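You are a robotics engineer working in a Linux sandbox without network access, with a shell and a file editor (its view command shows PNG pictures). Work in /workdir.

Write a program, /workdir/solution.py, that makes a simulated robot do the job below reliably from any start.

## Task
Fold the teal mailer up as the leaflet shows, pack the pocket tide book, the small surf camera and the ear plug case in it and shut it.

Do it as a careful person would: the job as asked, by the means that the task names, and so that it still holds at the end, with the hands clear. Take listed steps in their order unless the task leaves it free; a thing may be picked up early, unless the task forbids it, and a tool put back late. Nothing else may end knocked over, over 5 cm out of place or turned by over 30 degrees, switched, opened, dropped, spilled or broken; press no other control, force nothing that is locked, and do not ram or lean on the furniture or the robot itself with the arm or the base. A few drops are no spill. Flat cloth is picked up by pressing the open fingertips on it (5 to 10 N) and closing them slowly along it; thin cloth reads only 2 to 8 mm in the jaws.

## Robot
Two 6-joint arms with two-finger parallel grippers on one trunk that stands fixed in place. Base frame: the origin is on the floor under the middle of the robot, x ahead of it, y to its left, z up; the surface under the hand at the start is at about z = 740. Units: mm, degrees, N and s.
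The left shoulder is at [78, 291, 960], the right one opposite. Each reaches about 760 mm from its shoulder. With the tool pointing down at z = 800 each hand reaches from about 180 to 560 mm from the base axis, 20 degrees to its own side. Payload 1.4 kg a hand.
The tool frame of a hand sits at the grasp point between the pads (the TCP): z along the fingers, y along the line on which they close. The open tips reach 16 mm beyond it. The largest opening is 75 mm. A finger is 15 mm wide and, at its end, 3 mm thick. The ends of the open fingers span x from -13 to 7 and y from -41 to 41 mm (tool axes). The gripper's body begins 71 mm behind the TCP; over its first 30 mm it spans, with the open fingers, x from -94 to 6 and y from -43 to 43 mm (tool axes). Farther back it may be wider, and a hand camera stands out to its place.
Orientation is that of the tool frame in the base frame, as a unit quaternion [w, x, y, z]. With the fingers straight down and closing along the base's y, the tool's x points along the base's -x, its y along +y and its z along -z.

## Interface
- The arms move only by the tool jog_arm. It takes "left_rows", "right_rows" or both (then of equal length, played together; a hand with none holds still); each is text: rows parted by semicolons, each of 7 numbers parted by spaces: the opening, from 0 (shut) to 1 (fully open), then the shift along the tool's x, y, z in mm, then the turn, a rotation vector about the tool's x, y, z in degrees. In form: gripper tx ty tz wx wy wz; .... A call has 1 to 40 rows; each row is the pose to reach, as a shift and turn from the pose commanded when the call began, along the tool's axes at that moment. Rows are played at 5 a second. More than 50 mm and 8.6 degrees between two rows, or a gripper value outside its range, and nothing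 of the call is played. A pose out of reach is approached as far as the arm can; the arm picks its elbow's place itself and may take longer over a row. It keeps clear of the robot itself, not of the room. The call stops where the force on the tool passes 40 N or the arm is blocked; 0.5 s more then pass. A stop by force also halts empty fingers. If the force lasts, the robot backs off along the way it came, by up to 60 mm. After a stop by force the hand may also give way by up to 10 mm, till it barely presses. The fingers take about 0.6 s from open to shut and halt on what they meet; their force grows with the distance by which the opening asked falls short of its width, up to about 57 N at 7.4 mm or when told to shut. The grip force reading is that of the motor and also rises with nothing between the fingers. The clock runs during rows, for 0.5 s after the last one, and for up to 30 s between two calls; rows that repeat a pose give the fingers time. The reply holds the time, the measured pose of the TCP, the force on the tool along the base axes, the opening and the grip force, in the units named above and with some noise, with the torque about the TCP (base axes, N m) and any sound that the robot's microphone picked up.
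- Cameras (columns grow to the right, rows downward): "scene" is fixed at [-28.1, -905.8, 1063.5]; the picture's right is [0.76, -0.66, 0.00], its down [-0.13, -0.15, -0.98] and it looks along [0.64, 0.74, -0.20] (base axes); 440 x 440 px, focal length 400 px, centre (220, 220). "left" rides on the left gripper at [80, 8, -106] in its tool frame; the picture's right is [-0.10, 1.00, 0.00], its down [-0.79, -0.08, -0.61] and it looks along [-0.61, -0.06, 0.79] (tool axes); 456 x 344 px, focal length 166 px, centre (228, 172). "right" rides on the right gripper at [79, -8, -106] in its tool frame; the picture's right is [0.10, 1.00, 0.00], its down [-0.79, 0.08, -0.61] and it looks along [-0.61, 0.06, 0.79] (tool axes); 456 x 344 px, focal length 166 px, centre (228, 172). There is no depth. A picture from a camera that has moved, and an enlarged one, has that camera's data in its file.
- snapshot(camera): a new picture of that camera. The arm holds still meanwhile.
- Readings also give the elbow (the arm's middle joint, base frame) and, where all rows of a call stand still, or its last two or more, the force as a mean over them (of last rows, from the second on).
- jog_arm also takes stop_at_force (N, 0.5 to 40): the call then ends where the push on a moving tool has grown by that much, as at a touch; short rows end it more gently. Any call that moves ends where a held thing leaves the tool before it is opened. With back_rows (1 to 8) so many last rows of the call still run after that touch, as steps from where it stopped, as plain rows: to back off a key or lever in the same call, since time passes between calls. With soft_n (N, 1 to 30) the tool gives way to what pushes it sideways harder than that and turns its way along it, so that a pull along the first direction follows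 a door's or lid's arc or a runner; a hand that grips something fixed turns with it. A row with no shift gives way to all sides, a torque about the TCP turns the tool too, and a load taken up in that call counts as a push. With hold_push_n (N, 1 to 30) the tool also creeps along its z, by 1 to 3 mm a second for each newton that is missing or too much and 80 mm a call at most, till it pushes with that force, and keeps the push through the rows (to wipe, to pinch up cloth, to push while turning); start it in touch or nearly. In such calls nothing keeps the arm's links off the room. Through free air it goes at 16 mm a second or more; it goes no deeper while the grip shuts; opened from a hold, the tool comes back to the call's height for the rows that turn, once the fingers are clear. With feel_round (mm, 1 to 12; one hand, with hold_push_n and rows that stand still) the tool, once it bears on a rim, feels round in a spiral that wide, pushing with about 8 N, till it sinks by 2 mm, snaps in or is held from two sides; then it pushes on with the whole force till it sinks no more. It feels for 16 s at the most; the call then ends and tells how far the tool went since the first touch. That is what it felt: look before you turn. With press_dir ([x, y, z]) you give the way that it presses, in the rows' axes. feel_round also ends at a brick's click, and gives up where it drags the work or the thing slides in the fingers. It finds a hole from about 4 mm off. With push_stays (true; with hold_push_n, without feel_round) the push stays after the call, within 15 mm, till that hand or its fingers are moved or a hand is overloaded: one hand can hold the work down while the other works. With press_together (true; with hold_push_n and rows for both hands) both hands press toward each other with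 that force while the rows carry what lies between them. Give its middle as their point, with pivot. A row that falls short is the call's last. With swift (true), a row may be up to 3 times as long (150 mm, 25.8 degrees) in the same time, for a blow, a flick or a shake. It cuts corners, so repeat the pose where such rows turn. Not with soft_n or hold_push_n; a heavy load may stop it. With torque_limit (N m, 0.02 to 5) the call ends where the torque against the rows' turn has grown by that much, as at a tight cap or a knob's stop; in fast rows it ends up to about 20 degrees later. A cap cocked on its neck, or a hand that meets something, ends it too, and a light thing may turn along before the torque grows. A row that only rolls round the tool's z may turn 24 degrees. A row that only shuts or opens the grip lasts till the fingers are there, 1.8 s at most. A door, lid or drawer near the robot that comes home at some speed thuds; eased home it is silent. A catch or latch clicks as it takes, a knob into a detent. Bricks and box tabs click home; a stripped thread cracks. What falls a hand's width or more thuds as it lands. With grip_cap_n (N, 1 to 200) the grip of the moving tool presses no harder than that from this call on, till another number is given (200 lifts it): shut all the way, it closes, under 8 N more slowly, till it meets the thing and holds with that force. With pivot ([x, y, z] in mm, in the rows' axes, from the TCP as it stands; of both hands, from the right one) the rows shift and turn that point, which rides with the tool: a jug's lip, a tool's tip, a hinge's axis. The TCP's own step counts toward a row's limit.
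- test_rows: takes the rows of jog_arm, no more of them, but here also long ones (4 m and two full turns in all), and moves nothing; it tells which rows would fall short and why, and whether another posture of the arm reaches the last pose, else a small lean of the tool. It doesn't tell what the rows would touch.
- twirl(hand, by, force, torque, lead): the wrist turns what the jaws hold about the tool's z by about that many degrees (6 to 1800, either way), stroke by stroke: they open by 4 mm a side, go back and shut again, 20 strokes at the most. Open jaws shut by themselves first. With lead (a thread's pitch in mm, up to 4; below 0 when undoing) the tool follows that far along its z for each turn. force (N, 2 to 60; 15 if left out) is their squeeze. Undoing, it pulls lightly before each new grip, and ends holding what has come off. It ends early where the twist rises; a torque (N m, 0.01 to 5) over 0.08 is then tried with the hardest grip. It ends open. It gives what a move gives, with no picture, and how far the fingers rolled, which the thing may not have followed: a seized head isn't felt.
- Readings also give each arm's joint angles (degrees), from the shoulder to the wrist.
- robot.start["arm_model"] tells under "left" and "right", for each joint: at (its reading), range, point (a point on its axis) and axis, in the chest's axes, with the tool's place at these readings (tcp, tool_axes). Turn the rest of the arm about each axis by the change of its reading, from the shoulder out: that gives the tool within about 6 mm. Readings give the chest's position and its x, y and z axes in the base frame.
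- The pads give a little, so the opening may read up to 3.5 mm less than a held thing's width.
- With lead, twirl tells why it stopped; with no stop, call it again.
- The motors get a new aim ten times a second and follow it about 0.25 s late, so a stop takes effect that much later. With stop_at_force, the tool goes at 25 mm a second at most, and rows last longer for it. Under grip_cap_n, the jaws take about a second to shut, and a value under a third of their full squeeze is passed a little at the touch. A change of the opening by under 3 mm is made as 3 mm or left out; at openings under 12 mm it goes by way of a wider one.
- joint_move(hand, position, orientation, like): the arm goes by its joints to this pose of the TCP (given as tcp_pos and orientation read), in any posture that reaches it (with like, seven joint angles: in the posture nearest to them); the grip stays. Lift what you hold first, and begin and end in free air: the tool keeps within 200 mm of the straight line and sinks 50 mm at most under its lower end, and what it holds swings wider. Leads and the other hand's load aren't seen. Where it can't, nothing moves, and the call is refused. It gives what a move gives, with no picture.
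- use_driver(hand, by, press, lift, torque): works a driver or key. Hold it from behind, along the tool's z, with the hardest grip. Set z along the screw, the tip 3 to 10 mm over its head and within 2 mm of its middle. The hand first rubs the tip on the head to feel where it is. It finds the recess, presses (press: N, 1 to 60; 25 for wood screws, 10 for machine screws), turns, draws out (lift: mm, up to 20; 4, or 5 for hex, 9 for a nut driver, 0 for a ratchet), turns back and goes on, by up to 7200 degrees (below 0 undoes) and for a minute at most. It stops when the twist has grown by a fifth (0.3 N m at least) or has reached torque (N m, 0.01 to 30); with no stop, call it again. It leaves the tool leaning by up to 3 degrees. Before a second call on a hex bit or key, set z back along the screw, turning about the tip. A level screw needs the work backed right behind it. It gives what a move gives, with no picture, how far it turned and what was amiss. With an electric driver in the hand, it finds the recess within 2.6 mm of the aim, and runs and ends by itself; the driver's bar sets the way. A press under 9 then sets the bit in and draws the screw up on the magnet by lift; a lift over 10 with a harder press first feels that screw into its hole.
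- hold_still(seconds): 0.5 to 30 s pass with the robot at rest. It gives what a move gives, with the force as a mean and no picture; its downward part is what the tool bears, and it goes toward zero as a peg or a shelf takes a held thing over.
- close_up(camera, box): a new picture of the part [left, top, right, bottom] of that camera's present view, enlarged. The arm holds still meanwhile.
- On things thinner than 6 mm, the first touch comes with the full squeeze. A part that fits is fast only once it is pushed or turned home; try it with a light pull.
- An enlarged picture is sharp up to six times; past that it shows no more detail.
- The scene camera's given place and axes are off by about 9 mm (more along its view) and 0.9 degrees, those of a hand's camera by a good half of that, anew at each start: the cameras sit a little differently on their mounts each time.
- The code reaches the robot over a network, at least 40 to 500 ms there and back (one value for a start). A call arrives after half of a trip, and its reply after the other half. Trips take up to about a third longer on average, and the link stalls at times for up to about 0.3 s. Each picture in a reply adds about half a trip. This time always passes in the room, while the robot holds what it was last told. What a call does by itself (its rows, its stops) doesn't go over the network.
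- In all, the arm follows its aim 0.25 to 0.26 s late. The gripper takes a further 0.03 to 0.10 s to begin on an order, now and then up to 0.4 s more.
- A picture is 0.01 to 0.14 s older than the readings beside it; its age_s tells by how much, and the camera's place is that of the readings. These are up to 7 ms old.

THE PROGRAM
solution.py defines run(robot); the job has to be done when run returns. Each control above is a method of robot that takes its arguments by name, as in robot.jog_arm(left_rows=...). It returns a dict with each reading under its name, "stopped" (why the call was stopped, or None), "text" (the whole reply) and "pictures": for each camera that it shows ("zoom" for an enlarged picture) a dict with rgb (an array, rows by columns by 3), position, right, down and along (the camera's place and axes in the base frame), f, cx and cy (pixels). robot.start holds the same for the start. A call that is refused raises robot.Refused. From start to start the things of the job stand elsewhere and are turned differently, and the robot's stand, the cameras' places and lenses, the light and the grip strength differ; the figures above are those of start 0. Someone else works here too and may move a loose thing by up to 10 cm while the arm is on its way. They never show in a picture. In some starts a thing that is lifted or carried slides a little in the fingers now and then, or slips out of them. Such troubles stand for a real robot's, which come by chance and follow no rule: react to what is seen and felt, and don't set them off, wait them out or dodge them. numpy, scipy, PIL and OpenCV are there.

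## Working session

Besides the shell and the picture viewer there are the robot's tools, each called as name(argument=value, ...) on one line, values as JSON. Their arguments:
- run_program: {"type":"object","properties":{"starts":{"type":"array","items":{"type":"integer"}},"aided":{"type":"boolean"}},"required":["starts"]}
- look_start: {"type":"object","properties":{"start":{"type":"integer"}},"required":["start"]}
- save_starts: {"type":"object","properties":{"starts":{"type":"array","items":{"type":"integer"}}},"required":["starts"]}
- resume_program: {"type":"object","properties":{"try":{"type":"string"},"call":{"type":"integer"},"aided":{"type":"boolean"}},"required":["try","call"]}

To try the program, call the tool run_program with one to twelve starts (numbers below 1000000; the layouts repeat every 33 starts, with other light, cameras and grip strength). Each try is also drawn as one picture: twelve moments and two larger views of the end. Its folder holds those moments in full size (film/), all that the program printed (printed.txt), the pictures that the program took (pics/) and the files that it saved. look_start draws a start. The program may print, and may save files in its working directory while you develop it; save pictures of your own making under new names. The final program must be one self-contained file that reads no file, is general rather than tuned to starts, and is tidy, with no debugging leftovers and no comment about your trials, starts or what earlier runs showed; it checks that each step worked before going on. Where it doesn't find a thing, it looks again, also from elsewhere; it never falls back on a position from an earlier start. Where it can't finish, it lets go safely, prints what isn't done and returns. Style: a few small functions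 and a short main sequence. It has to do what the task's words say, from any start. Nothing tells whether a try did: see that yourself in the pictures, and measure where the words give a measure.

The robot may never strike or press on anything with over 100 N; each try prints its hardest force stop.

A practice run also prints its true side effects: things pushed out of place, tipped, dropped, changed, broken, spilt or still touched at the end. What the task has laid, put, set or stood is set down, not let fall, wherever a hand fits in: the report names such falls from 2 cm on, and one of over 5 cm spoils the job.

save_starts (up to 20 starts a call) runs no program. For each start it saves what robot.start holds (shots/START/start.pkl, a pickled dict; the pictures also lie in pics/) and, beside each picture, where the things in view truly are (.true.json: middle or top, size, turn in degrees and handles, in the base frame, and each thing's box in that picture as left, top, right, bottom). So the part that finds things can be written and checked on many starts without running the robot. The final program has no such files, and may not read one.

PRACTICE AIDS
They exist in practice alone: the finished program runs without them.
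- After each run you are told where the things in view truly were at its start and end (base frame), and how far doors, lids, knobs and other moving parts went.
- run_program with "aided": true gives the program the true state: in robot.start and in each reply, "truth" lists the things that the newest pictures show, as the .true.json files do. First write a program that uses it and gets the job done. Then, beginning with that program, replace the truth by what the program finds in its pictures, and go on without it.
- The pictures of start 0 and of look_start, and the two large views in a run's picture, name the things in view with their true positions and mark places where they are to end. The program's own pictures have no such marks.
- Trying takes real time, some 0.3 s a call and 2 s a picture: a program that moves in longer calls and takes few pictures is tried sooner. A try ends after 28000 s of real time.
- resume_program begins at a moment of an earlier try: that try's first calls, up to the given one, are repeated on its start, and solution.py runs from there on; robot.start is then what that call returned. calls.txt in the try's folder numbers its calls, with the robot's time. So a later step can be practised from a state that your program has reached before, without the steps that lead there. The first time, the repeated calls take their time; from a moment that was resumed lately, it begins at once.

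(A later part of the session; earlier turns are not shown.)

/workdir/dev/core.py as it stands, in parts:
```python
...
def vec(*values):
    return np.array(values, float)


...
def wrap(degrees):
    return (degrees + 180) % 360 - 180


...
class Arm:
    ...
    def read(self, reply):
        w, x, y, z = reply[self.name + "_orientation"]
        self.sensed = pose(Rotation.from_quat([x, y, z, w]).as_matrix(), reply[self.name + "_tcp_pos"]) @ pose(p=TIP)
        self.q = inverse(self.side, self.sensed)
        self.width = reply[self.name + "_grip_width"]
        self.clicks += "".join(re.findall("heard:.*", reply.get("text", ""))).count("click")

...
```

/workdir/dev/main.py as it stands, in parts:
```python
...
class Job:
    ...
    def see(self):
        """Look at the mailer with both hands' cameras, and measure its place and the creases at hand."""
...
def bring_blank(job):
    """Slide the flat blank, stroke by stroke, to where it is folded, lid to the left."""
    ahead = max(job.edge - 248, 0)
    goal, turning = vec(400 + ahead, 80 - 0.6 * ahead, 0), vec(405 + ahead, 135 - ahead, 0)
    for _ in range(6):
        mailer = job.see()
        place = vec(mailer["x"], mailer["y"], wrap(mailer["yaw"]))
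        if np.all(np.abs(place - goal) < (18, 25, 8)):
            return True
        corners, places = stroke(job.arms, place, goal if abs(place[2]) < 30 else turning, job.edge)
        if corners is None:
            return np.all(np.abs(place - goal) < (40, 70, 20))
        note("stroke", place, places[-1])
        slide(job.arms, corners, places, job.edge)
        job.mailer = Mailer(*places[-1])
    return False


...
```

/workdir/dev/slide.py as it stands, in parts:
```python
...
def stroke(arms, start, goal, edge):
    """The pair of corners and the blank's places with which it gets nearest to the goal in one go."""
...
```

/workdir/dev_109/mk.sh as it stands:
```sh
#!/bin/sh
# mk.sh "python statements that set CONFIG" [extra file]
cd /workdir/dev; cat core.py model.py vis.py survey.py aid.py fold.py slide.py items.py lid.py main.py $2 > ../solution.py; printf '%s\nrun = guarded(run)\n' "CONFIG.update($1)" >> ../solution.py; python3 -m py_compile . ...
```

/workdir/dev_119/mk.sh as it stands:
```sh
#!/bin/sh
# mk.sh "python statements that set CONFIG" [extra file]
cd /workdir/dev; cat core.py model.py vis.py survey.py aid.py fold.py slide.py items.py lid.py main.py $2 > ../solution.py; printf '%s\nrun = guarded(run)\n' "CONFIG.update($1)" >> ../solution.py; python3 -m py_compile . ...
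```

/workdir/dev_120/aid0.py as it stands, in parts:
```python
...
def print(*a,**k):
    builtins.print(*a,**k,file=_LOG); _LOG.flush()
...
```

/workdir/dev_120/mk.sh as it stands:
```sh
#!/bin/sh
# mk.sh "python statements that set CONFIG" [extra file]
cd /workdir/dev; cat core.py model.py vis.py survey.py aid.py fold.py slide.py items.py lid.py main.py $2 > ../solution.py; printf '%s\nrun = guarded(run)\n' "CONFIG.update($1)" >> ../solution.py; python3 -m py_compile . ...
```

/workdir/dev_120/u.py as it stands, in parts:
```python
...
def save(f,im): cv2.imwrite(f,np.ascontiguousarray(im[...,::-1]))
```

resume_program(try="125_start56", call=455)

```text
start 56: the program ran to its end; ended at 805 s after 3 calls; force stops 1, the hardest at 40 N; side effects: none; picture: runs/127_start56/film.png
truly, at the start (base frame, mm): teal mailer middle [364.0, 126.0, 741.0], turned 129.0 degrees; pocket tide book middle [276.0, 466.0, 748.0], turned 171.0 degrees; teal mailer inside top [361.0, 123.0, 743.0], turned 129.0 degrees; small surf camera middle [362.0, -322.0, 752.0], turned 63.0 degrees; ear plug case middle [424.0, 378.0, 749.0], turned -74.0 degrees; teal mailer lid middle [232.0, 19.0, 741.0], turned to -0.0 degrees (shut 90.0, open 0.0); teal mailer back wall middle [297.0, 72.0, 741.0], turned to -0.0 degrees (shut 90.0, open 0.0); teal mailer left lid wing middle [296.0, -61.0, 741.0], turned to 0.0 degrees (shut 90.0, open 0.0); teal mailer left back ear middle [368.0, -14.0, 741.0], turned to 0.0 degrees (shut 90.0, open 0.0); teal mailer tuck flap middle [169.0, -31.0, 741.0], turned to -0.0 degrees (shut 90.0, open 0.0); teal mailer right lid wing middle [167.0, 99.0, 741.0], turned to 0.0 degrees (shut 90.0, open 0.0); teal mailer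 right back ear middle [228.0, 160.0, 741.0], turned to 0.0 degrees (shut 90.0, open 0.0); teal mailer left outer wall middle [440.0, 30.0, 741.0], turned to -0.0 degrees (shut 90.0, open 0.0); teal mailer right inner wall middle [244.0, 275.0, 741.0], turned to 0.0 degrees (shut 90.0, open 0.0); teal mailer right wall top middle [265.0, 248.0, 741.0], turned to 0.0 degrees (shut 90.0, open 0.0); teal mailer right outer wall middle [287.0, 221.0, 741.0], turned to -0.0 degrees (shut 90.0, open 0.0)
truly, at the end (base frame, mm): teal mailer middle [421.0, 109.0, 741.0], turned -89.0 degrees; pocket tide book middle [324.0, 566.0, 748.0], turned -179.0 degrees; small surf camera middle [362.0, -322.0, 752.0], turned 63.0 degrees; ear plug case middle [423.0, 566.0, 749.0], turned -84.0 degrees; teal mailer right inner wall middle [423.0, -83.0, 742.0], turned to -0.2 degrees (shut 90.0, open 0.0); teal mailer front wall middle [364.0, 108.0, 773.0], turned to 83.9 degrees (shut 90.0, open 0.0); teal mailer right wall top middle [422.0, -49.0, 742.0], turned to -0.1 degrees (shut 90.0, open 0.0); teal mailer back wall middle [476.0, 109.0, 773.0], turned to 87.3 degrees (shut 90.0, open 0.0); teal mailer left front ear middle [387.0, 193.0, 774.0], turned to 96.4 degrees (shut 90.0, open 0.0); teal mailer left back ear middle [452.0, 194.0, 773.0], turned to 96.5 degrees (shut 90.0, open 0.0); teal mailer right outer wall middle [422.0, -14.0, 742.0], turned to 0.1 degrees (shut 90.0, open 0.0); teal mailer right front ear middle [388.0, 22.0, 774.0], turned to 92.0 degrees (shut 90.0, open 0.0); teal mailer right back ear middle [453.0, 22.0, 773.0], turned to 91.1 degrees (shut 90.0, open 0.0); teal mailer left outer wall middle [420.0, 226.0, 759.0], turned to 33.6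 degrees (shut 90.0, open 0.0); teal mailer lid middle [481.0, 109.0, 857.0], turned to -1.1 degrees (shut 90.0, open 0.0); teal mailer left wall top middle [420.0, 255.0, 778.0], turned to -0.1 degrees (shut 90.0, open 0.0)
truly, parts that move: teal mailer lid turns from 90 (shut) to 0 (open) degrees: -0 at the start, -12.5 to 12.1 on the way, -1.1 at the end; teal mailer back wall turns from 90 (shut) to 0 (open) degrees: -0 at the start, -0.1 to 154.5 on the way, 87.3 at the end; teal mailer left lid wing turns from 90 (shut) to 0 (open) degrees: 0 at the start, 0 to 0.1 on the way, 0.1 at the end; teal mailer left back ear turns from 90 (shut) to 0 (open) degrees: 0 at the start, -56.9 to 163.1 on the way, 96.5 at the end; teal mailer tuck flap turns from 90 (shut) to 0 (open) degrees: -0 at the start, -0.1 to 3.8 on the way, 0.6 at the end; teal mailer right lid wing turns from 90 (shut) to 0 (open) degrees: 0 at the start, -1.2 to 0.1 on the way, -1 at the end; teal mailer right back ear turns from 90 (shut) to 0 (open) degrees: 0 at the start, -56.9 to 153.6 on the way, 91.1 at the end; teal mailer left outer wall turns from 90 (shut) to 0 (open) degrees: -0 at the start, -0 to 87 on the way, 33.6 at the end
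time_s: 803.9
left_tcp_pos: [411.6, 124.2, 751.6]
left_orientation: [0.179, -0.017, 0.975, -0.127]
left_wrist_force: [-0.3, -0.2, -0.4]
left_mean force: [-0.04, 0.06, 0.12]
left_wrist_torque: [-0.08, -0.01, -0.02]
left_grip_width: 0.0
left_gripper_force: 0.1
left_joint angles: [21.6, 34.0, 0.0, 120.3, 0.8, 84.7, 24.8]
left_elbow: [215.7, 238.0, 1178.9]
right_tcp_pos: [426.4, -104.3, 760.7]
right_orientation: [-0.056, -0.049, 0.991, 0.107]
right_wrist_force: [1.1, -0.2, 0.7]
right_mean force: [1.46, 0.03, 0.37]
right_wrist_torque: [-0.07, 0.02, 0.04]
right_grip_width: 30.0
right_gripper_force: 0.5
right_joint angles: [21.1, 56.3, 0.0, 74.5, 51.5, 76.4, 15.2]
right_elbow: [284.2, -214.1, 1106.1]
left joints allow a turn about the tool's z of: [150.0, -90.0]
chest position: [-0.1, -0.1, 960.0]
chest axes: [[1.0, 0.0, 0.0], [0.0, 1.0, 0.0], [0.0, 0.0, 1.0]]
stops so far: 1, the hardest at 40 N
```

```bash
cd /workdir; ls runs/127_start56 runs/127_start56/pics | tail -12; cat runs/127_start56/printed.txt | head -5; python3 - <<'P'
from PIL import Image
import glob
fs=sorted(glob.glob('/workdir/runs/127_start56/pics/*.png'))[-3:]
ims=[Image.open(f).convert('RGB') for f in fs]
W=sum(i.width for i in ims);H=max(i.height for i in ims)
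o=Image.new('RGB',(W,H));x=0
for i in ims:o.paste(i,(x,0));x+=i.width
o.save('/tmp/v.png');print(fs)
P
```

```text
film.png
pics
printed.txt
solution.py

runs/127_start56/pics:
510_scene.json
510_scene.png
511_left.json
511_left.png
512_right.json
512_right.png
time_s: 803.9
left_tcp_pos: [411.6, 124.2, 751.6]
left_orientation: [0.179, -0.017, 0.975, -0.127]
left_wrist_force: [-0.3, -0.2, -0.4]
left_mean force: [-0.04, 0.06, 0.12]
['/workdir/runs/127_start56/pics/510_scene.png', '/workdir/runs/127_start56/pics/511_left.png', '/workdir/runs/127_start56/pics/512_right.png']
```

View /tmp/v.png

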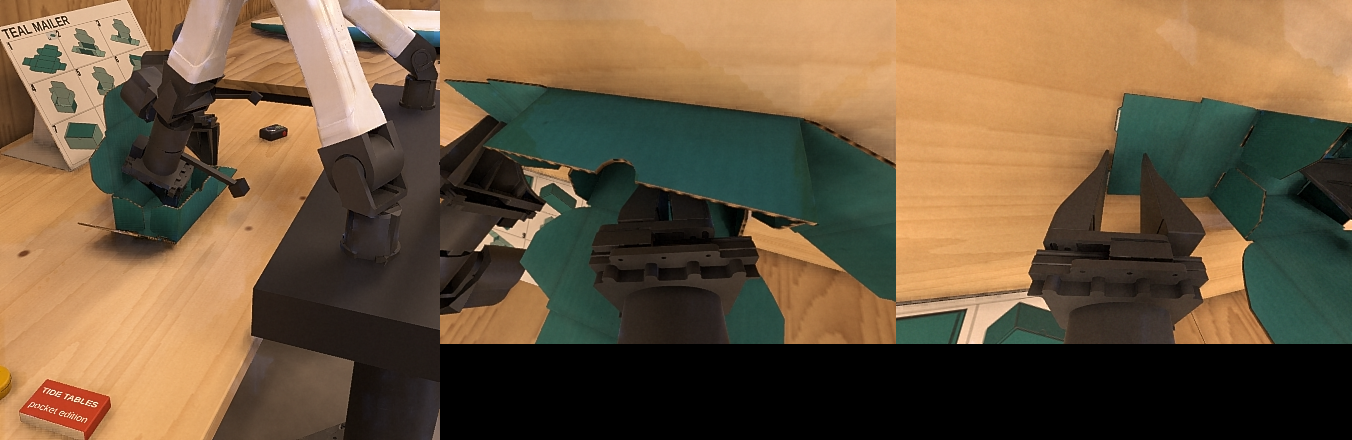

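```bash
cd /workdir/dev; cat aid.py; cat fin.py; grep -h "left hand\|right hand" ../runs/1[01]*/log.txt ../runs/12*/log.txt ../runs/12*/printed.txt 2>/dev/null | cut -c1-150 | sort | uniq -c | sort -rn | head -20
```

```text
def yaw_of(T): return np.degrees(np.arctan2(T[1, 0], T[0, 0]))
import builtins, pickle
np.set_printoptions(precision=1, suppress=True, linewidth=200)
_LOG = open('log.txt', 'w')
_LAST = {'calls': 0}
def note(*a, **k):
    builtins.print(*a, **k, file=_LOG); _LOG.flush()
def truth(r):
    t = r.get('truth', [])
    t = t['things'] if isinstance(t, dict) else t
    _LAST.setdefault('things', {}).update({x['name']: x for x in t})
    return {x['name'].replace('teal mailer ', '').replace('teal ', ''): x for x in t}
NAMES = {'front wall': 'front', 'back wall': 'back', 'lid': 'lid', 'tuck flap': 'tuck'}
for _w, _s in (('right', 1), ('left', -1)):
    for _a, _b in (('front ear', 'front ear'), ('back ear', 'back ear'), ('lid wing', 'wing'), ('outer wall', 'outer'), ('wall top', 'top'), ('inner wall', 'inner')):
        NAMES[_w + ' ' + _a] = (_b, _s)
def short(n): return n[:2] if isinstance(n, str) else ('R' if n[1] > 0 else 'L') + ''.join(w[0] for w in n[0].split())
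def true_state(r):
    T = truth(r); s = _LAST.setdefault('state', {}); s.update({NAMES[n]: t['now'] for n, t in T.items() if n in NAMES})
    if 'mailer' in T: s.update(x=T['mailer']['centre'][0], y=T['mailer']['centre'][1], yaw=T['mailer']['yaw'])
    return s
def watch(reply, arms):
    _LAST['reply'] = reply; _LAST['t'] = reply['time_s']
    if not _LAST.get('on'): return
    s = _LAST.get('dot', '') + 't%.0f' % reply['time_s']
    for a in arms:
        s += ' %s%s e%s F%s w%.0f' % (a.name[0], a.at[:3, 3].round(1), (a.at - a.aim)[:3, 3].round(1), np.round(reply[a.name + '_wrist_force']), a.width) + ('(%.1f g%.0f)' % (a.width, reply[a.name + '_gripper_force']) if 4 < a.width < 12 else '')
    if len(arms) == 1 and np.linalg.norm(arms[0].other.force) > 5: s += ' H%s' % np.round(reply[arms[0].other.name + '_wrist_force'])
    T = truth(reply)
    if 'mailer' in T:
        m = T['mailer']; now = vec(*m['centre'][:2], m['yaw'], m['tilt'])
        if np.abs(now - _LAST.get('m', 0)).max() > 1.5: _LAST['m'] = now; s += ' M(%.0f %.0f %.0f t%d)' % tuple(now)
    seen = _LAST.setdefault('seen', {})
    for n in NAMES:
        if n in T and abs(T[n]['now'] - seen.get(n, 0)) > 1.5:
            seen[n] = T[n]['now']; s += ' %s%.0f' % (short(NAMES[n]), seen[n])
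    for l in reply['text'].split('\n'):
        if not l.startswith(('left_', 'right_', 'time', 'chest', 'truth', 'stops so far')) and 'joints allow' not in l and l.strip(): s += ' |' + l[:400]
    note(s)
def refresh(robot):
    r = _LAST['reply'] = robot.snapshot(camera='scene'); _LAST['on'] = True
    return r
def save_state(arms, mailer):
    pickle.dump(([(a.errors, a.lens) for a in arms], mailer.state), open('state.pkl', 'wb'))

def boot(robot, path):
    arms = both_arms(robot)
    cal, state = pickle.load(open(path, 'rb'))[:2]
    for a, (e, l) in zip(arms, cal):
        a.errors, a.lens = e, l; a.aim = a.at
    _LAST['on'] = True
    return arms, Mailer(0, 0, 0).but(state)


def gauge(robot, mailer):
    t = true_state(refresh(robot))
    return mailer.frame @ inv(on_table(t['x'], t['y'], t['yaw']))
def aided(G, robot=None):
    t = true_state(refresh(robot) if robot else _LAST['reply'])
    M = G @ on_table(t['x'], t['y'], t['yaw'])
    return Mailer(0, 0, 0).but({**t, 'x': M[0, 3], 'y': M[1, 3], 'yaw': yaw_of(M)})
def boot18(robot):
    arms, m0 = boot(robot, '/workdir/runs/014_start18/state.pkl')
    G = m0.frame @ inv(on_table(433, 79, 175))
    return arms, G, aided(G, robot)
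ITEM_NAMES = {'book': 'pocket tide book', 'camera': 'small surf camera', 'case': 'ear plug case'}
def true_item(G, robot, name):
    truth(refresh(robot)); t = _LAST['things'][ITEM_NAMES[name]]
    M = G @ on_table(*t['centre'][:2], t['yaw'])
    return vec(M[0, 3], M[1, 3], yaw_of(M))


def guarded(f):
    def run(robot):
        try: f(robot)
        except Exception as e:
            import traceback
            note(traceback.format_exc()[-700:]); builtins.print('ERR', repr(e)[:200])
        pickle.dump(list(_LAST.get('things', {}).values()), open('things.pkl', 'wb'))
    return run


def quiet(f, *a, **k):
    before = dict(_LAST.get('seen', {})); note('.>', f.__name__); _LAST['dot'] = '.'
    try: return f(*a, **k)
    finally:
        _LAST['dot'] = ''
        note(f.__name__, 't%.0f' % _LAST['reply']['time_s'], _LAST.get('m'), ' '.join('%s%.0f' % (short(NAMES[n]), v) for n, v in _LAST.get('seen', {}).items() if abs(v - before.get(n, 0)) > 1.5))
def aim_camera(arm, eye, target, up=Z):
    along = unit(target - eye); right = unit(np.cross(along, up)) ; right = -right
    return pose(np.array([right, np.cross(along, right), along]).T, eye) @ inv(arm.lens)
def zoom(arm, point, half=40):
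    v = look(arm); u = v.pixels(point)
    arm.robot.close_up(camera=arm.name, box=[int(u[0] - half), int(u[1] - half * .75), int(u[0] + half), int(u[1] + half * .75)])
def angles(robot, *names, tag='', cams=('scene',)):
    s = {}
    for cam in cams:
        T = truth(robot.snapshot(camera=cam)); s.update({short(NAMES[n]): T[n]['now'] for n in NAMES if n in T})
    note(tag, ' '.join('%s%.1f' % (n, v) for n, v in s.items() if n in names))



CONFIG = dict(truth=False, resume=None, until=None)
_VIEWS = []
def keep(view, reply):
    _LAST['reply'] = reply; true_state(reply)
    view.n = len(_VIEWS); cv2.imwrite('v%03d.png' % view.n, (np.nan_to_num(view.rgb)[..., ::-1].clip(1, 255) * ~np.isnan(view.rgb)).astype(np.uint8))
    _VIEWS.append(dict(at=view.at, f=view.f, centre=view.centre, arm=view.arm.name, q=view.q))
def true_mailer():
    t = _LAST['state']; M = _LAST['G'] @ on_table(t['x'], t['y'], t['yaw'])
    return Mailer(0, 0, 0).but({**t, 'x': M[0, 3], 'y': M[1, 3], 'yaw': yaw_of(M)})
def record(**k):
    _LAST.setdefault('records', []).append(k); pickle.dump((_VIEWS, _LAST['records']), open('data.pkl', 'wb'))
def surveyed(job):
    t = _LAST.get('state')
    if t and 'x' in t: _LAST['G'] = job.mailer.frame @ inv(on_table(t['x'], t['y'], t['yaw']))
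    _LAST['on'] = True; _LAST['dot'] = '.'
    note('edge', job.edge, 'wood', job.wood, 'spots', *[None if p is None else p - (apply(_LAST['G'], _LAST['things'][ITEM_NAMES[n]]['centre'])[:2] if 'G' in _LAST and ITEM_NAMES[n] in _LAST['things'] else 0) for n, p in job.places.items()])
def compare(job, views, fit):
    guess, creases = job.mailer.but(job.coming), list(job.coming)
    t = true_mailer() if 'G' in _LAST else None
    record(kind='mailer', views=[v.n for v in views], told=[v.arm.camera(v.q) for v in views], guess=guess.state, before=job.mailer.state, coming=job.coming, creases=creases, fit=fit.state, true=t and t.state)
    if t is None:
        note(' see (%.0f %.0f %.0f)' % (fit['x'], fit['y'], fit['yaw']), *['%s%.0f' % (short(n), fit[n]) for n in creases]); return fit
    note(' see (%.0f %.0f %.0f) err(%.0f %.0f %.0f)' % (t['x'], t['y'], t['yaw'], fit['x'] - t['x'], fit['y'] - t['y'], wrap(fit['yaw'] - t['yaw'])), *['%s%.0f/%.0f' % (short(n), t[n], fit[n]) for n in creases])
    return t if CONFIG['truth'] else fit
def item_truth(job, name, place):
    t = _LAST['things'].get(ITEM_NAMES[name])
    if not t or 'G' not in _LAST: return
    p = apply(_LAST['G'], t['centre']); yaw = t['yaw'] + yaw_of(_LAST['G'])
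    if place is None: return note('  in box', apply(inv(Station(true_mailer()).frame), p), t['yaw'], t['tilt'])
    record(kind='item', name=name, views=[len(_VIEWS) - 1], true=vec(*p[:2], yaw), fit=place, wood=job.wood)
    note('  err', place[:2] - p[:2], '%.0f' % (wrap(2 * (place[2] - yaw)) / 2))
def staged(job, steps):
    """skips to a saved stage on resume, saves the state before each stage, ends early"""
    start = 0
    if CONFIG['resume']:
        d, start = CONFIG['resume']; st = pickle.load(open('/workdir/runs/%s/stage%02d.pkl' % (d, start), 'rb'))
        start += int(d[:3]) < 81 and start > 5
        for a, c in zip(job.arms, st['cal']): a.errors, a.lens, a.stated = c; a.aim = a.at
        job.mailer, job.edge, job.wood, job.places = Mailer(0, 0, 0).but(st['mailer']), st['edge'], st['wood'], st['places']
        _LAST.update(st['last']); _LAST['reply'] = job.robot.start
    for k, step in enumerate(steps):
        if k < start: continue
        if CONFIG['until'] and step[0].startswith(CONFIG['until']): return
        if k:
            pickle.dump(dict(cal=[(a.errors, a.lens, a.stated) for a in job.arms], mailer=job.mailer.state, edge=job.edge, wood=job.wood, places=job.places,
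                             last={n: v for n, v in _LAST.items() if n not in ('reply', 'records')}), open('stage%02d.pkl' % k, 'wb'))
            note('.stage', k, _LAST['reply'].get('time_s', _LAST['t'] + 0.35))
        yield step
"""builds the final, hook-free solution.py"""
import re,ast,sys
parts=[open('/workdir/dev/%s.py'%n).read().strip('\n') for n in 'core model vis survey fold slide items lid main'.split()]
s='\n\n\n'.join(parts)+'\n'
def sub(a,b):
    global s
    assert s.count(a)==1,a
    s=s.replace(a,b)
sub('''        reply = self.robot.hold_still(seconds=seconds)
        self.read(reply)
''','''        self.read(self.robot.hold_still(seconds=seconds))
''')
sub(' from watch(reply, list(plans))','')
sub('return view if keep(view, reply) else view','return view')
sub('compare(self, views, fit_mailer(views, self.mailer, self.coming))','fit_mailer(views, self.mailer, self.coming)')
sub('staged(job, steps(job))','steps(job)')
s,n=re.subn(r'note\("TROUBLE".*','print("Trouble:", trouble)',s); assert n==1
sub('note("AGAIN", what)','print(f"Step not achieved at attempt {self.tries + 1}: {what}")')
sub('''    found = lies_in(name, job.arms[0], Station(job.see()), job.wood)
    for each in SIZES if name == "camera" else (): item_truth(job, each, None)
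    return found
''','''    return lies_in(name, job.arms[0], Station(job.see()), job.wood)
''')
s=re.sub(r'^ +(note|watch|surveyed|item_truth)\(.*\n','',s,flags=re.M)
s='''"""Fold the teal mailer up, pack the tide book, the ear plug case and the surf camera in it, and shut it.

The hand cameras find the flat blank, whose known shape also serves to calibrate both arms. One hand then holds the
mailer down while the other bends each crease past square, since the card springs back. After each step a model of
the mailer is fitted to new pictures, and the step is repeated till its folds measure as they should.
"""
'''+s
s=re.sub(r'\n{4,}','\n\n\n',s)
tree=ast.parse(s)
import builtins
defined=set(dir(builtins)); used={}
for node in ast.walk(tree):
    if isinstance(node,(ast.FunctionDef,ast.ClassDef)): defined.add(node.name)
    elif isinstance(node,ast.arg): defined.add(node.arg)
    elif isinstance(node,ast.alias): defined.add(node.asname or node.name)
    elif isinstance(node,ast.ExceptHandler) and node.name: defined.add(node.name)
    elif isinstance(node,ast.Name):
        if isinstance(node.ctx,ast.Store): defined.add(node.id)
        else: used[node.id]=1
    elif isinstance(node,ast.Attribute) and isinstance(node.ctx,ast.Load): used.setdefault('.'+node.attr,1)
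print('undefined',[n for n in used if n[0]!='.' and n not in defined])
print('unused',[n for n in defined-set(dir(builtins)) if n not in used and '.'+n not in used])
print(len(s.split('\n')),'lines, longest',max(map(len,s.split('\n'))))
open(sys.argv[1] if len(sys.argv)>1 else '/workdir/solution.py','w').write(s)
      6 TROUBLE facing stopped in row 4 (left hand): the force on the tool passed its limit at 40 N (the readings are from after the stop); the commanded pose
      5 TROUBLE set_aside the right hand cannot reach [ 759. -265.  834.]
      5 TROUBLE facing stopped in row 8 (left hand): the force on the tool passed its limit at 40 N (the readings are from after the stop); the commanded pose
      4 TROUBLE shut the right hand cannot reach [627. 108. 930.]
      4 TROUBLE see the left hand cannot reach [549. 432. 950.]
      3 TROUBLE see the right hand cannot reach [ 505.  263. 1008.]
      3 TROUBLE facing the left hand cannot reach [1011.  365.  993.]
      3 TROUBLE facing stopped in row 3 (right hand): the arm was blocked; the commanded pose is now the measured one
      3 TROUBLE bring_blank stopped (right hand): the force on the tool passed its limit at 40 N (the readings are from after the stop); the commanded pose is
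      2 Trouble: stopped in row 6 (left hand): the force on the tool passed its limit at 40 N (the readings are from after the stop); the commanded pose is no
      1 Trouble: stopped in row 6 (right hand): the held thing left the tool; the commanded pose is now the measured one
      1 Trouble: stopped in row 29 (right hand): the force on the tool passed its limit at 40 N (the readings are from after the stop); the commanded pose is 
      1 TROUBLE set_aside stopped in row 6 (left hand): the held thing left the tool; the commanded pose is now the measured one
      1 TROUBLE set_aside stopped in row 10 (left hand): the held thing left the tool; the commanded pose is now the measured one
      1 TROUBLE facing stopped in row 5 (right hand): the held thing left the tool; the commanded pose is now the measured one
      1 TROUBLE facing stopped in row 10 (left hand): the arm was blocked; the commanded pose is now the measured one
      1 TROUBLE bring_blank stopped in row 7 (right hand): the force on the tool passed its limit at 40 N (the readings are from after the stop); the commande
      1 TROUBLE bring_blank stopped in row 40 (right hand): the force on the tool passed its limit at 40 N (the readings are from after the stop); the command
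      1 TROUBLE bring_blank stopped in row 4 (right hand): the force on the tool passed its limit at 40 N (the readings are from after the stop); the commande
      1 TROUBLE bring_blank stopped in row 37 (right hand): the force on the tool passed its limit at 40 N (the readings are from after the stop); the command
```

```bash
cd /workdir/dev; python3 - <<'P'
s=open('main.py').read()
a='''    for _ in range(6):
        mailer = job.see()
        place = vec(mailer["x"], mailer["y"], wrap(mailer["yaw"]))
        if np.all(np.abs(place - goal) < (18, 25, 8)):
            return True
        corners, places = stroke(job.arms, place, goal if abs(place[2]) < 30 else turning, job.edge)
        if corners is None:
            return np.all(np.abs(place - goal) < (40, 70, 20))
'''
b='''    wanted, workable = vec(18, 25, 8), vec(40, 70, 20)
    for strokes in range(6):
        mailer = job.see()
        place = vec(mailer["x"], mailer["y"], wrap(mailer["yaw"]))
        if np.all(np.abs(place - goal) < np.minimum(wanted * (1 + 0.25 * max(strokes - 2, 0) + job.tries), workable)):
            return True
        corners, places = stroke(job.arms, place, goal if abs(place[2]) < 30 else turning, job.edge)
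        if corners is None:
            return np.all(np.abs(place - goal) < workable)
'''
assert s.count(a)==1
open('main.py','w').write(s.replace(a,b))
P
./mk.sh 'until="locking"'; grep -h -B1 -A6 "H\[" ../runs/11[89]*/log.txt | head -5; for f in ../runs/11[0-9]*/log.txt ../runs/12*/log.txt; do awk -v f=$f '/^.stage 12 /{on=1} /^.stage 13 /{on=0} on&&/H\[/{n++; if(n>=4&&n<=6) {match($0,/H\[[^]]*\]/); printf "%s ", substr($0,RSTART,RLENGTH)}} END{if(n)print f}' $f; done | tail -30
```

```text
.t1132 l[433.5 187.9 785.8] e[5.1 0.  6.8] F[-2.  0. 19.] w9(8.7 g57)
.t1135 r[508.5 -81.5 953.4] e[-1.1  0.4  2.3] F[-4.  1. -0.] w66 H[-1.  0. 18.]
.t1137 r[509.4  47.5 947.3] e[-1.  -0.6 -3.8] F[-3. -1.  1.] w40 H[-1.  0. 18.]
.t1139 r[510.2  48.1 948.9] e[-0.2  0.  -2.2] F[-2. -2.  1.] w2 H[-2.  1. 17.] tu-1
.t1145 r[475.8  45.  900.7] e[ 5.9 -3.3  3.2] F[-2. -1.  4.] w2 H[-1.  1. 17.] li2 tu104
H[-1. -0. 19.] H[-0. -2. 20.] H[-0. -1. 19.] ../runs/111_start29/log.txt
H[-1. -0. 18.] H[ 0.  1. 18.] H[ 0. -0. 18.] ../runs/111_start30/log.txt
H[-2. -2. 18.] H[-2. -3. 19.] H[-2. -2. 18.] ../runs/111_start31/log.txt
H[-0. -1. 20.] H[-0. -2. 20.] H[-1. -1. 20.] ../runs/111_start32/log.txt
H[-1. -1. 20.] H[-2. -2. 20.] H[-1. -2. 19.] ../runs/111_start66/log.txt
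H[-3. -3. 20.] H[-3. -4. 21.] H[-3. -4. 19.] ../runs/111_start67/log.txt
H[-3. -4. 20.] H[-3. -3. 19.] H[-2. -3. 19.] ../runs/111_start69/log.txt
H[-4. -4. 20.] H[-3. -4. 20.] H[-2. -3. 18.] ../runs/111_start71/log.txt
H[-1. -1. 18.] H[-2. -2. 19.] H[-1. -1. 18.] ../runs/114_start30/log.txt
H[-2.  1. 21.] H[-2.  3. 21.] H[-2.  2. 20.] ../runs/115_start104/log.txt
H[-3.  4. 22.] H[-4.  5. 22.] H[-4.  2. 23.] ../runs/115_start35/log.txt
H[-3.  2. 21.] H[-2.  1. 21.] H[-3.  2. 21.] ../runs/115_start37/log.txt
H[-2.  1. 19.] H[-1.  2. 20.] H[-1.  2. 19.] ../runs/115_start39/log.txt
H[-3.  1. 20.] H[-3.  2. 21.] H[-3.  2. 20.] ../runs/115_start40/log.txt
H[-3.  2. 23.] H[-3.  2. 23.] H[-3.  4. 23.] ../runs/115_start42/log.txt
H[-5.  4. 24.] H[-4.  5. 24.] H[-4.  4. 24.] ../runs/115_start62/log.txt
H[-1.  2. 19.] H[-1.  2. 20.] H[-2.  3. 19.] ../runs/115_start63/log.txt
H[-4.  2. 23.] H[-3.  2. 23.] H[-2.  3. 23.] ../runs/120_start44/log.txt
H[-2.  2. 20.] H[-2.  2. 21.] H[-3.  1. 21.] ../runs/120_start45/log.txt
H[-5.  3. 22.] H[-5.  4. 21.] H[-3.  2. 21.] ../runs/120_start47/log.txt
H[-0.  1. 19.] H[-2.  0. 21.] H[-2.  2. 19.] ../runs/120_start48/log.txt
H[-1.  2. 21.] H[-3.  3. 22.] H[-1.  2. 21.] ../runs/120_start50/log.txt
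H[-3.  3. 22.] H[-3.  3. 23.] H[-3.  3. 22.] ../runs/120_start51/log.txt
H[-4.  3. 22.] H[-5.  3. 22.] H[-5.  4. 22.] ../runs/120_start76/log.txt
H[-4.  3. 20.] H[-3.  4. 22.] H[-4.  3. 20.] ../runs/120_start82/log.txt
H[-3.  2. 23.] H[-5.  3. 24.] H[-3.  3. 23.] ../runs/122_start53/log.txt
```

run_program(starts=[56,58], aided=true)

```text
start 56: the program ran to its end; ended at 831 s after 472 calls; force stops 0; side effects: none; picture: runs/128_start56/film.png
truly, at the start (base frame, mm): teal mailer middle [364.0, 126.0, 741.0], turned 129.0 degrees; pocket tide book middle [276.0, 466.0, 748.0], turned 171.0 degrees; teal mailer inside top [361.0, 123.0, 743.0], turned 129.0 degrees; small surf camera middle [362.0, -322.0, 752.0], turned 63.0 degrees; ear plug case middle [424.0, 378.0, 749.0], turned -74.0 degrees; teal mailer lid middle [232.0, 19.0, 741.0], turned to -0.0 degrees (shut 90.0, open 0.0); teal mailer back wall middle [297.0, 72.0, 741.0], turned to -0.0 degrees (shut 90.0, open 0.0); teal mailer left lid wing middle [296.0, -61.0, 741.0], turned to 0.0 degrees (shut 90.0, open 0.0); teal mailer left back ear middle [368.0, -14.0, 741.0], turned to 0.0 degrees (shut 90.0, open 0.0); teal mailer tuck flap middle [169.0, -31.0, 741.0], turned to -0.0 degrees (shut 90.0, open 0.0); teal mailer right lid wing middle [167.0, 99.0, 741.0], turned to 0.0 degrees (shut 90.0, open 0.0); teal mailer right back ear middle [228.0, 160.0, 741.0], turned to 0.0 degrees (shut 90.0, open 0.0); teal mailer left outer wall middle [440.0, 30.0, 741.0], turned to -0.0 degrees (shut 90.0, open 0.0); teal mailer right inner wall middle [244.0, 275.0, 741.0], turned to 0.0 degrees (shut 90.0, open 0.0); teal mailer right wall top middle [265.0,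 248.0, 741.0], turned to 0.0 degrees (shut 90.0, open 0.0); teal mailer right outer wall middle [287.0, 221.0, 741.0], turned to -0.0 degrees (shut 90.0, open 0.0)
truly, at the end (base frame, mm): teal mailer middle [422.0, 106.0, 741.0], turned -89.0 degrees; pocket tide book middle [324.0, 566.0, 748.0], turned -179.0 degrees; teal mailer inside top [426.0, 106.0, 743.0], turned -89.0 degrees; small surf camera middle [362.0, -322.0, 752.0], turned 63.0 degrees; ear plug case middle [425.0, 566.0, 749.0], turned -84.0 degrees; teal mailer left inner wall middle [420.0, 281.0, 797.0], turned to -0.0 degrees (shut 90.0, open 0.0); teal mailer left wall top middle [420.0, 252.0, 778.0], turned to -0.2 degrees (shut 90.0, open 0.0); teal mailer left lid wing middle [479.0, 209.0, 857.0], turned to -0.0 degrees (shut 90.0, open 0.0); teal mailer left front ear middle [387.0, 191.0, 774.0], turned to 95.3 degrees (shut 90.0, open 0.0); teal mailer left outer wall middle [421.0, 223.0, 759.0], turned to 33.2 degrees (shut 90.0, open 0.0); teal mailer left back ear middle [452.0, 191.0, 772.0], turned to 97.1 degrees (shut 90.0, open 0.0); teal mailer tuck flap middle [484.0, 106.0, 937.0], turned to 0.5 degrees (shut 90.0, open 0.0); teal mailer front wall middle [365.0, 105.0, 773.0], turned to 83.7 degrees (shut 90.0, open 0.0); teal mailer lid middle [480.0, 106.0, 857.0], turned to -1.2 degrees (shut 90.0, open 0.0); teal mailer right inner wall middle [424.0, -67.0, 800.0], turned to 0.6 degrees (shut 90.0, open 0.0); teal mailer back wall middle [477.0, 106.0, 773.0], turned to 88.4 degrees (shut 90.0, open 0.0)
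truly, parts that move: teal mailer lid turns from 90 (shut) to 0 (open) degrees: -0 at the start, -13.4 to 11.9 on the way, -1.2 at the end; teal mailer back wall turns from 90 (shut) to 0 (open) degrees: -0 at the start, -0.2 to 156.3 on the way, 88.4 at the end; teal mailer left lid wing turns from 90 (shut) to 0 (open) degrees: 0 at the start, 0 to 0 on the way, -0 at the end; teal mailer left back ear turns from 90 (shut) to 0 (open) degrees: 0 at the start, -63 to 163.7 on the way, 97.1 at the end; teal mailer tuck flap turns from 90 (shut) to 0 (open) degrees: -0 at the start, -0.1 to 3.7 on the way, 0.5 at the end; teal mailer right lid wing turns from 90 (shut) to 0 (open) degrees: 0 at the start, 0 to 0 on the way, 0 at the end; teal mailer right back ear turns from 90 (shut) to 0 (open) degrees: 0 at the start, -63 to 154.5 on the way, 91.7 at the end; teal mailer left outer wall turns from 90 (shut) to 0 (open) degrees: -0 at the start, -0 to 86.6 on the way, 33.2 at the end
The mailer is folded, packed and shut.

start 58: the program ran to its end; ended at 1014 s after 617 calls; force stops 3, the hardest at 40 N; side effects: none; picture: runs/128_start58/film.png
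truly, at the start (base frame, mm): teal mailer middle [475.0, 101.0, 741.0], turned 102.0 degrees; pocket tide book middle [485.0, 395.0, 748.0], turned -110.0 degrees; teal mailer inside top [471.0, 100.0, 743.0], turned 102.0 degrees; small surf camera middle [286.0, -301.0, 752.0], turned 168.0 degrees; ear plug case middle [242.0, 368.0, 749.0], turned -18.0 degrees; teal mailer left lid wing middle [329.0, -34.0, 741.0], turned to 0.0 degrees (shut 90.0, open 0.0); teal mailer tuck flap middle [230.0, 50.0, 741.0], turned to -0.0 degrees (shut 90.0, open 0.0); teal mailer lid middle [308.0, 67.0, 741.0], turned to -0.0 degrees (shut 90.0, open 0.0); teal mailer left back ear middle [414.0, -25.0, 741.0], turned to 0.0 degrees (shut 90.0, open 0.0); teal mailer right back ear middle [370.0, 193.0, 741.0], turned to 0.0 degrees (shut 90.0, open 0.0); teal mailer back wall middle [391.0, 83.0, 741.0], turned to -0.0 degrees (shut 90.0, open 0.0); teal mailer right lid wing middle [288.0, 167.0, 741.0], turned to 0.0 degrees (shut 90.0, open 0.0); teal mailer right wall top middle [443.0, 255.0, 741.0], turned to 0.0 degrees (shut 90.0, open 0.0); teal mailer right outer wall middle [450.0, 221.0, 741.0], turned to -0.0 degrees (shut 90.0, open 0.0); teal mailer right inner wall middle [436.0, 288.0, 741.0], turned to 0.0 degrees (shut 90.0, open 0.0); teal mailer left outer wall middle [499.0, -20.0, 741.0], turned to -0.0 degrees (shut 90.0, open 0.0)
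truly, at the end (base frame, mm): teal mailer middle [428.0, 108.0, 741.0], turned -89.0 degrees; pocket tide book middle [327.0, 567.0, 748.0], turned -179.0 degrees; teal mailer inside top [432.0, 108.0, 743.0], turned -89.0 degrees; small surf camera middle [286.0, -301.0, 752.0], turned 168.0 degrees; ear plug case middle [423.0, 565.0, 749.0], turned -151.0 degrees; teal mailer left inner wall middle [426.0, 282.0, 798.0], turned to 0.2 degrees (shut 90.0, open 0.0); teal mailer left wall top middle [426.0, 254.0, 779.0], turned to 0.0 degrees (shut 90.0, open 0.0); leaflet middle [545.0, -395.0, 873.0], turned -113.0 degrees; teal mailer left lid wing middle [483.0, 211.0, 857.0], turned to 0.0 degrees (shut 90.0, open 0.0); teal mailer left front ear middle [393.0, 193.0, 774.0], turned to 94.7 degrees (shut 90.0, open 0.0); teal mailer left outer wall middle [426.0, 225.0, 759.0], turned to 33.8 degrees (shut 90.0, open 0.0); teal mailer left back ear middle [458.0, 193.0, 772.0], turned to 97.4 degrees (shut 90.0, open 0.0); teal mailer tuck flap middle [487.0, 109.0, 937.0], turned to 0.6 degrees (shut 90.0, open 0.0); teal mailer front wall middle [371.0, 107.0, 772.0], turned to 83.4 degrees (shut 90.0, open 0.0); teal mailer lid middle [485.0, 109.0, 857.0], turned to -1.3 degrees (shut 90.0, open 0.0); teal mailer right inner wall middle [431.0, -67.0, 798.0], turned to 0.3 degrees (shut 90.0, open 0.0)
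truly, parts that move: teal mailer left lid wing turns from 90 (shut) to 0 (open) degrees: 0 at the start, 0 to 0.1 on the way, 0 at the end; teal mailer tuck flap turns from 90 (shut) to 0 (open) degrees: -0 at the start, -0.1 to 3.7 on the way, 0.6 at the end; teal mailer lid turns from 90 (shut) to 0 (open) degrees: -0 at the start, -12.9 to 11.7 on the way, -1.3 at the end; teal mailer left back ear turns from 90 (shut) to 0 (open) degrees: 0 at the start, -63.4 to 164.1 on the way, 97.4 at the end; teal mailer right back ear turns from 90 (shut) to 0 (open) degrees: 0 at the start, -63.4 to 150.5 on the way, 89.1 at the end; teal mailer back wall turns from 90 (shut) to 0 (open) degrees: -0 at the start, -0.1 to 156.5 on the way, 89.3 at the end; teal mailer right lid wing turns from 90 (shut) to 0 (open) degrees: 0 at the start, 0 to 0.1 on the way, 0 at the end; teal mailer right wall top turns from 90 (shut) to 0 (open) degrees: 0 at the start, 0 to 7.1 on the way, 0.2 at the end
The mailer is folded, packed and shut.
```

```bash
cd /workdir; awk '/^.stage 12 /{on=1} on' runs/128_start58/log.txt | cut -c1-220 | head -90; grep -c . runs/128_start58/log.txt; grep "TROUBLE\|AGAIN\|stroke" runs/128_start5[68]/log.txt | cut -c1-200
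```

```text
.stage 12 961.5
.t967 l[369.9 295.1 895.3] e[2.9 3.6 5.3] F[ 1. -0.  2.] w30
.t969 l[423.2 112.1 782.9] e[-1.4 -0.6 -1.1] F[-0.  1.  2.] w0
.t970 l[422.5 113.1 752.1] e[-2.1  0.4 -1.9] F[0. 1. 2.] w0
.t973 l[420.4 116.3 746.8] e[-4.2  3.7  2.8] F[-3.  2. 22.] w0
  touch left -14.0 4.5
.t976 r[ 426.8 -117.5  785.4] e[-3.2 -1.2  1.3] F[-4. -1.  1.] w0 H[-3.  2. 22.]
.t977 r[ 428.1 -116.3  753.4] e[-1.9 -0.  -0.7] F[2. 0. 1.] w30 H[-4.  2. 22.]
.t979 r[ 428.5 -116.8  749.4] e[-1.5 -0.5  5.3] F[ 0. -0. 10.] w30 H[-4.  2. 22.]
  touch right -5.0 5.7
.t981 r[ 429.3 -100.1  751.5] e[-0.9  7.2  6. ] F[-4. -8.  6.] w30 H[-4.  3. 22.]
.t985 r[434.9 -87.6 775.8] e[ 0.6 24.1 20.8] F[ 1. -1.  2.] w30 H[-3.  2. 23.] Ro9 Rt7 Ri6
.t988 r[432.6 -95.8 765.1] e[-0.   1.1  1.5] F[-2.  0.  1.] w30 H[-4.  4. 22.] Ro6 Rt4 Ri4
.t992 r[433.1  20.8 871.7] e[-0.3  2.1  0.2] F[-4. -2.  1.] w30 H[-4.  3. 22.] Ro85 Rt7 Ri6
.t995 r[ 430.  -146.   811.8] e[-1.2 -0.3 -1.6] F[-4.  1.  1.] w30 H[-2.  3. 22.] Rt0 Ri0
.t998 r[ 274.8 -379.5  974.3] e[ 4.8  0.5 -0.7] F[ 1. -1.  1.] w30 H[-3.  3. 23.] Ro34
.t1000 l[424.3 112.2 844.5] e[-0.3 -0.5  0.5] F[-0.  0. -3.] w0
.t1002 l[366.1 291.7 890.9] e[-0.9  0.2  0.9] F[-1. -2. -1.] w0
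.t1005 l[ 377.8  137.3 1008.3] e[-1.6 -0.2  0.3] F[-4.  1. -2.] w0
.t1008 l[275.2 381.7 974.5] e[ 5.2  1.7 -0.5] F[2. 1. 1.] w0
.t1011 r[ 376.6   67.2 1012.8] e[-2.8  3.6  4.8] F[-4. -4. -2.] w30
.t1014 r[ 273.5 -383.1  974.7] e[ 3.5 -3.1 -0.3] F[3. 0. 2.] w30
 see (434 102 -91) err(0 -2 -0) Ro0/32 ba89/89
OK raising the right outer wall t1014
416
runs/128_start56/log.txt:stroke [377.9 119.  127.8] [405.  135.    4.7]
runs/128_start56/log.txt:stroke [399.9 121.4  14.7] [400.  80.   0.]
runs/128_start58/log.txt:TROUBLE set_aside stopped in row 1 (left hand): the force on the tool passed its limit at 40 N (the readings are from after the stop); the commanded pose is now the measured o
runs/128_start58/log.txt:AGAIN setting the case aside
runs/128_start58/log.txt:TROUBLE set_aside stopped in row 1 (left hand): the force on the tool passed its limit at 40 N (the readings are from after the stop); the commanded pose is now the measured o
runs/128_start58/log.txt:AGAIN setting the case aside
runs/128_start58/log.txt:stroke [482.1  93.2 100.2] [405.  135.    4.8]
runs/128_start58/log.txt:stroke [305.8 225.4  60.1] [405.  135.    4.6]
runs/128_start58/log.txt:stroke [410.7 136.7   6. ] [400.  80.   0.]
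```

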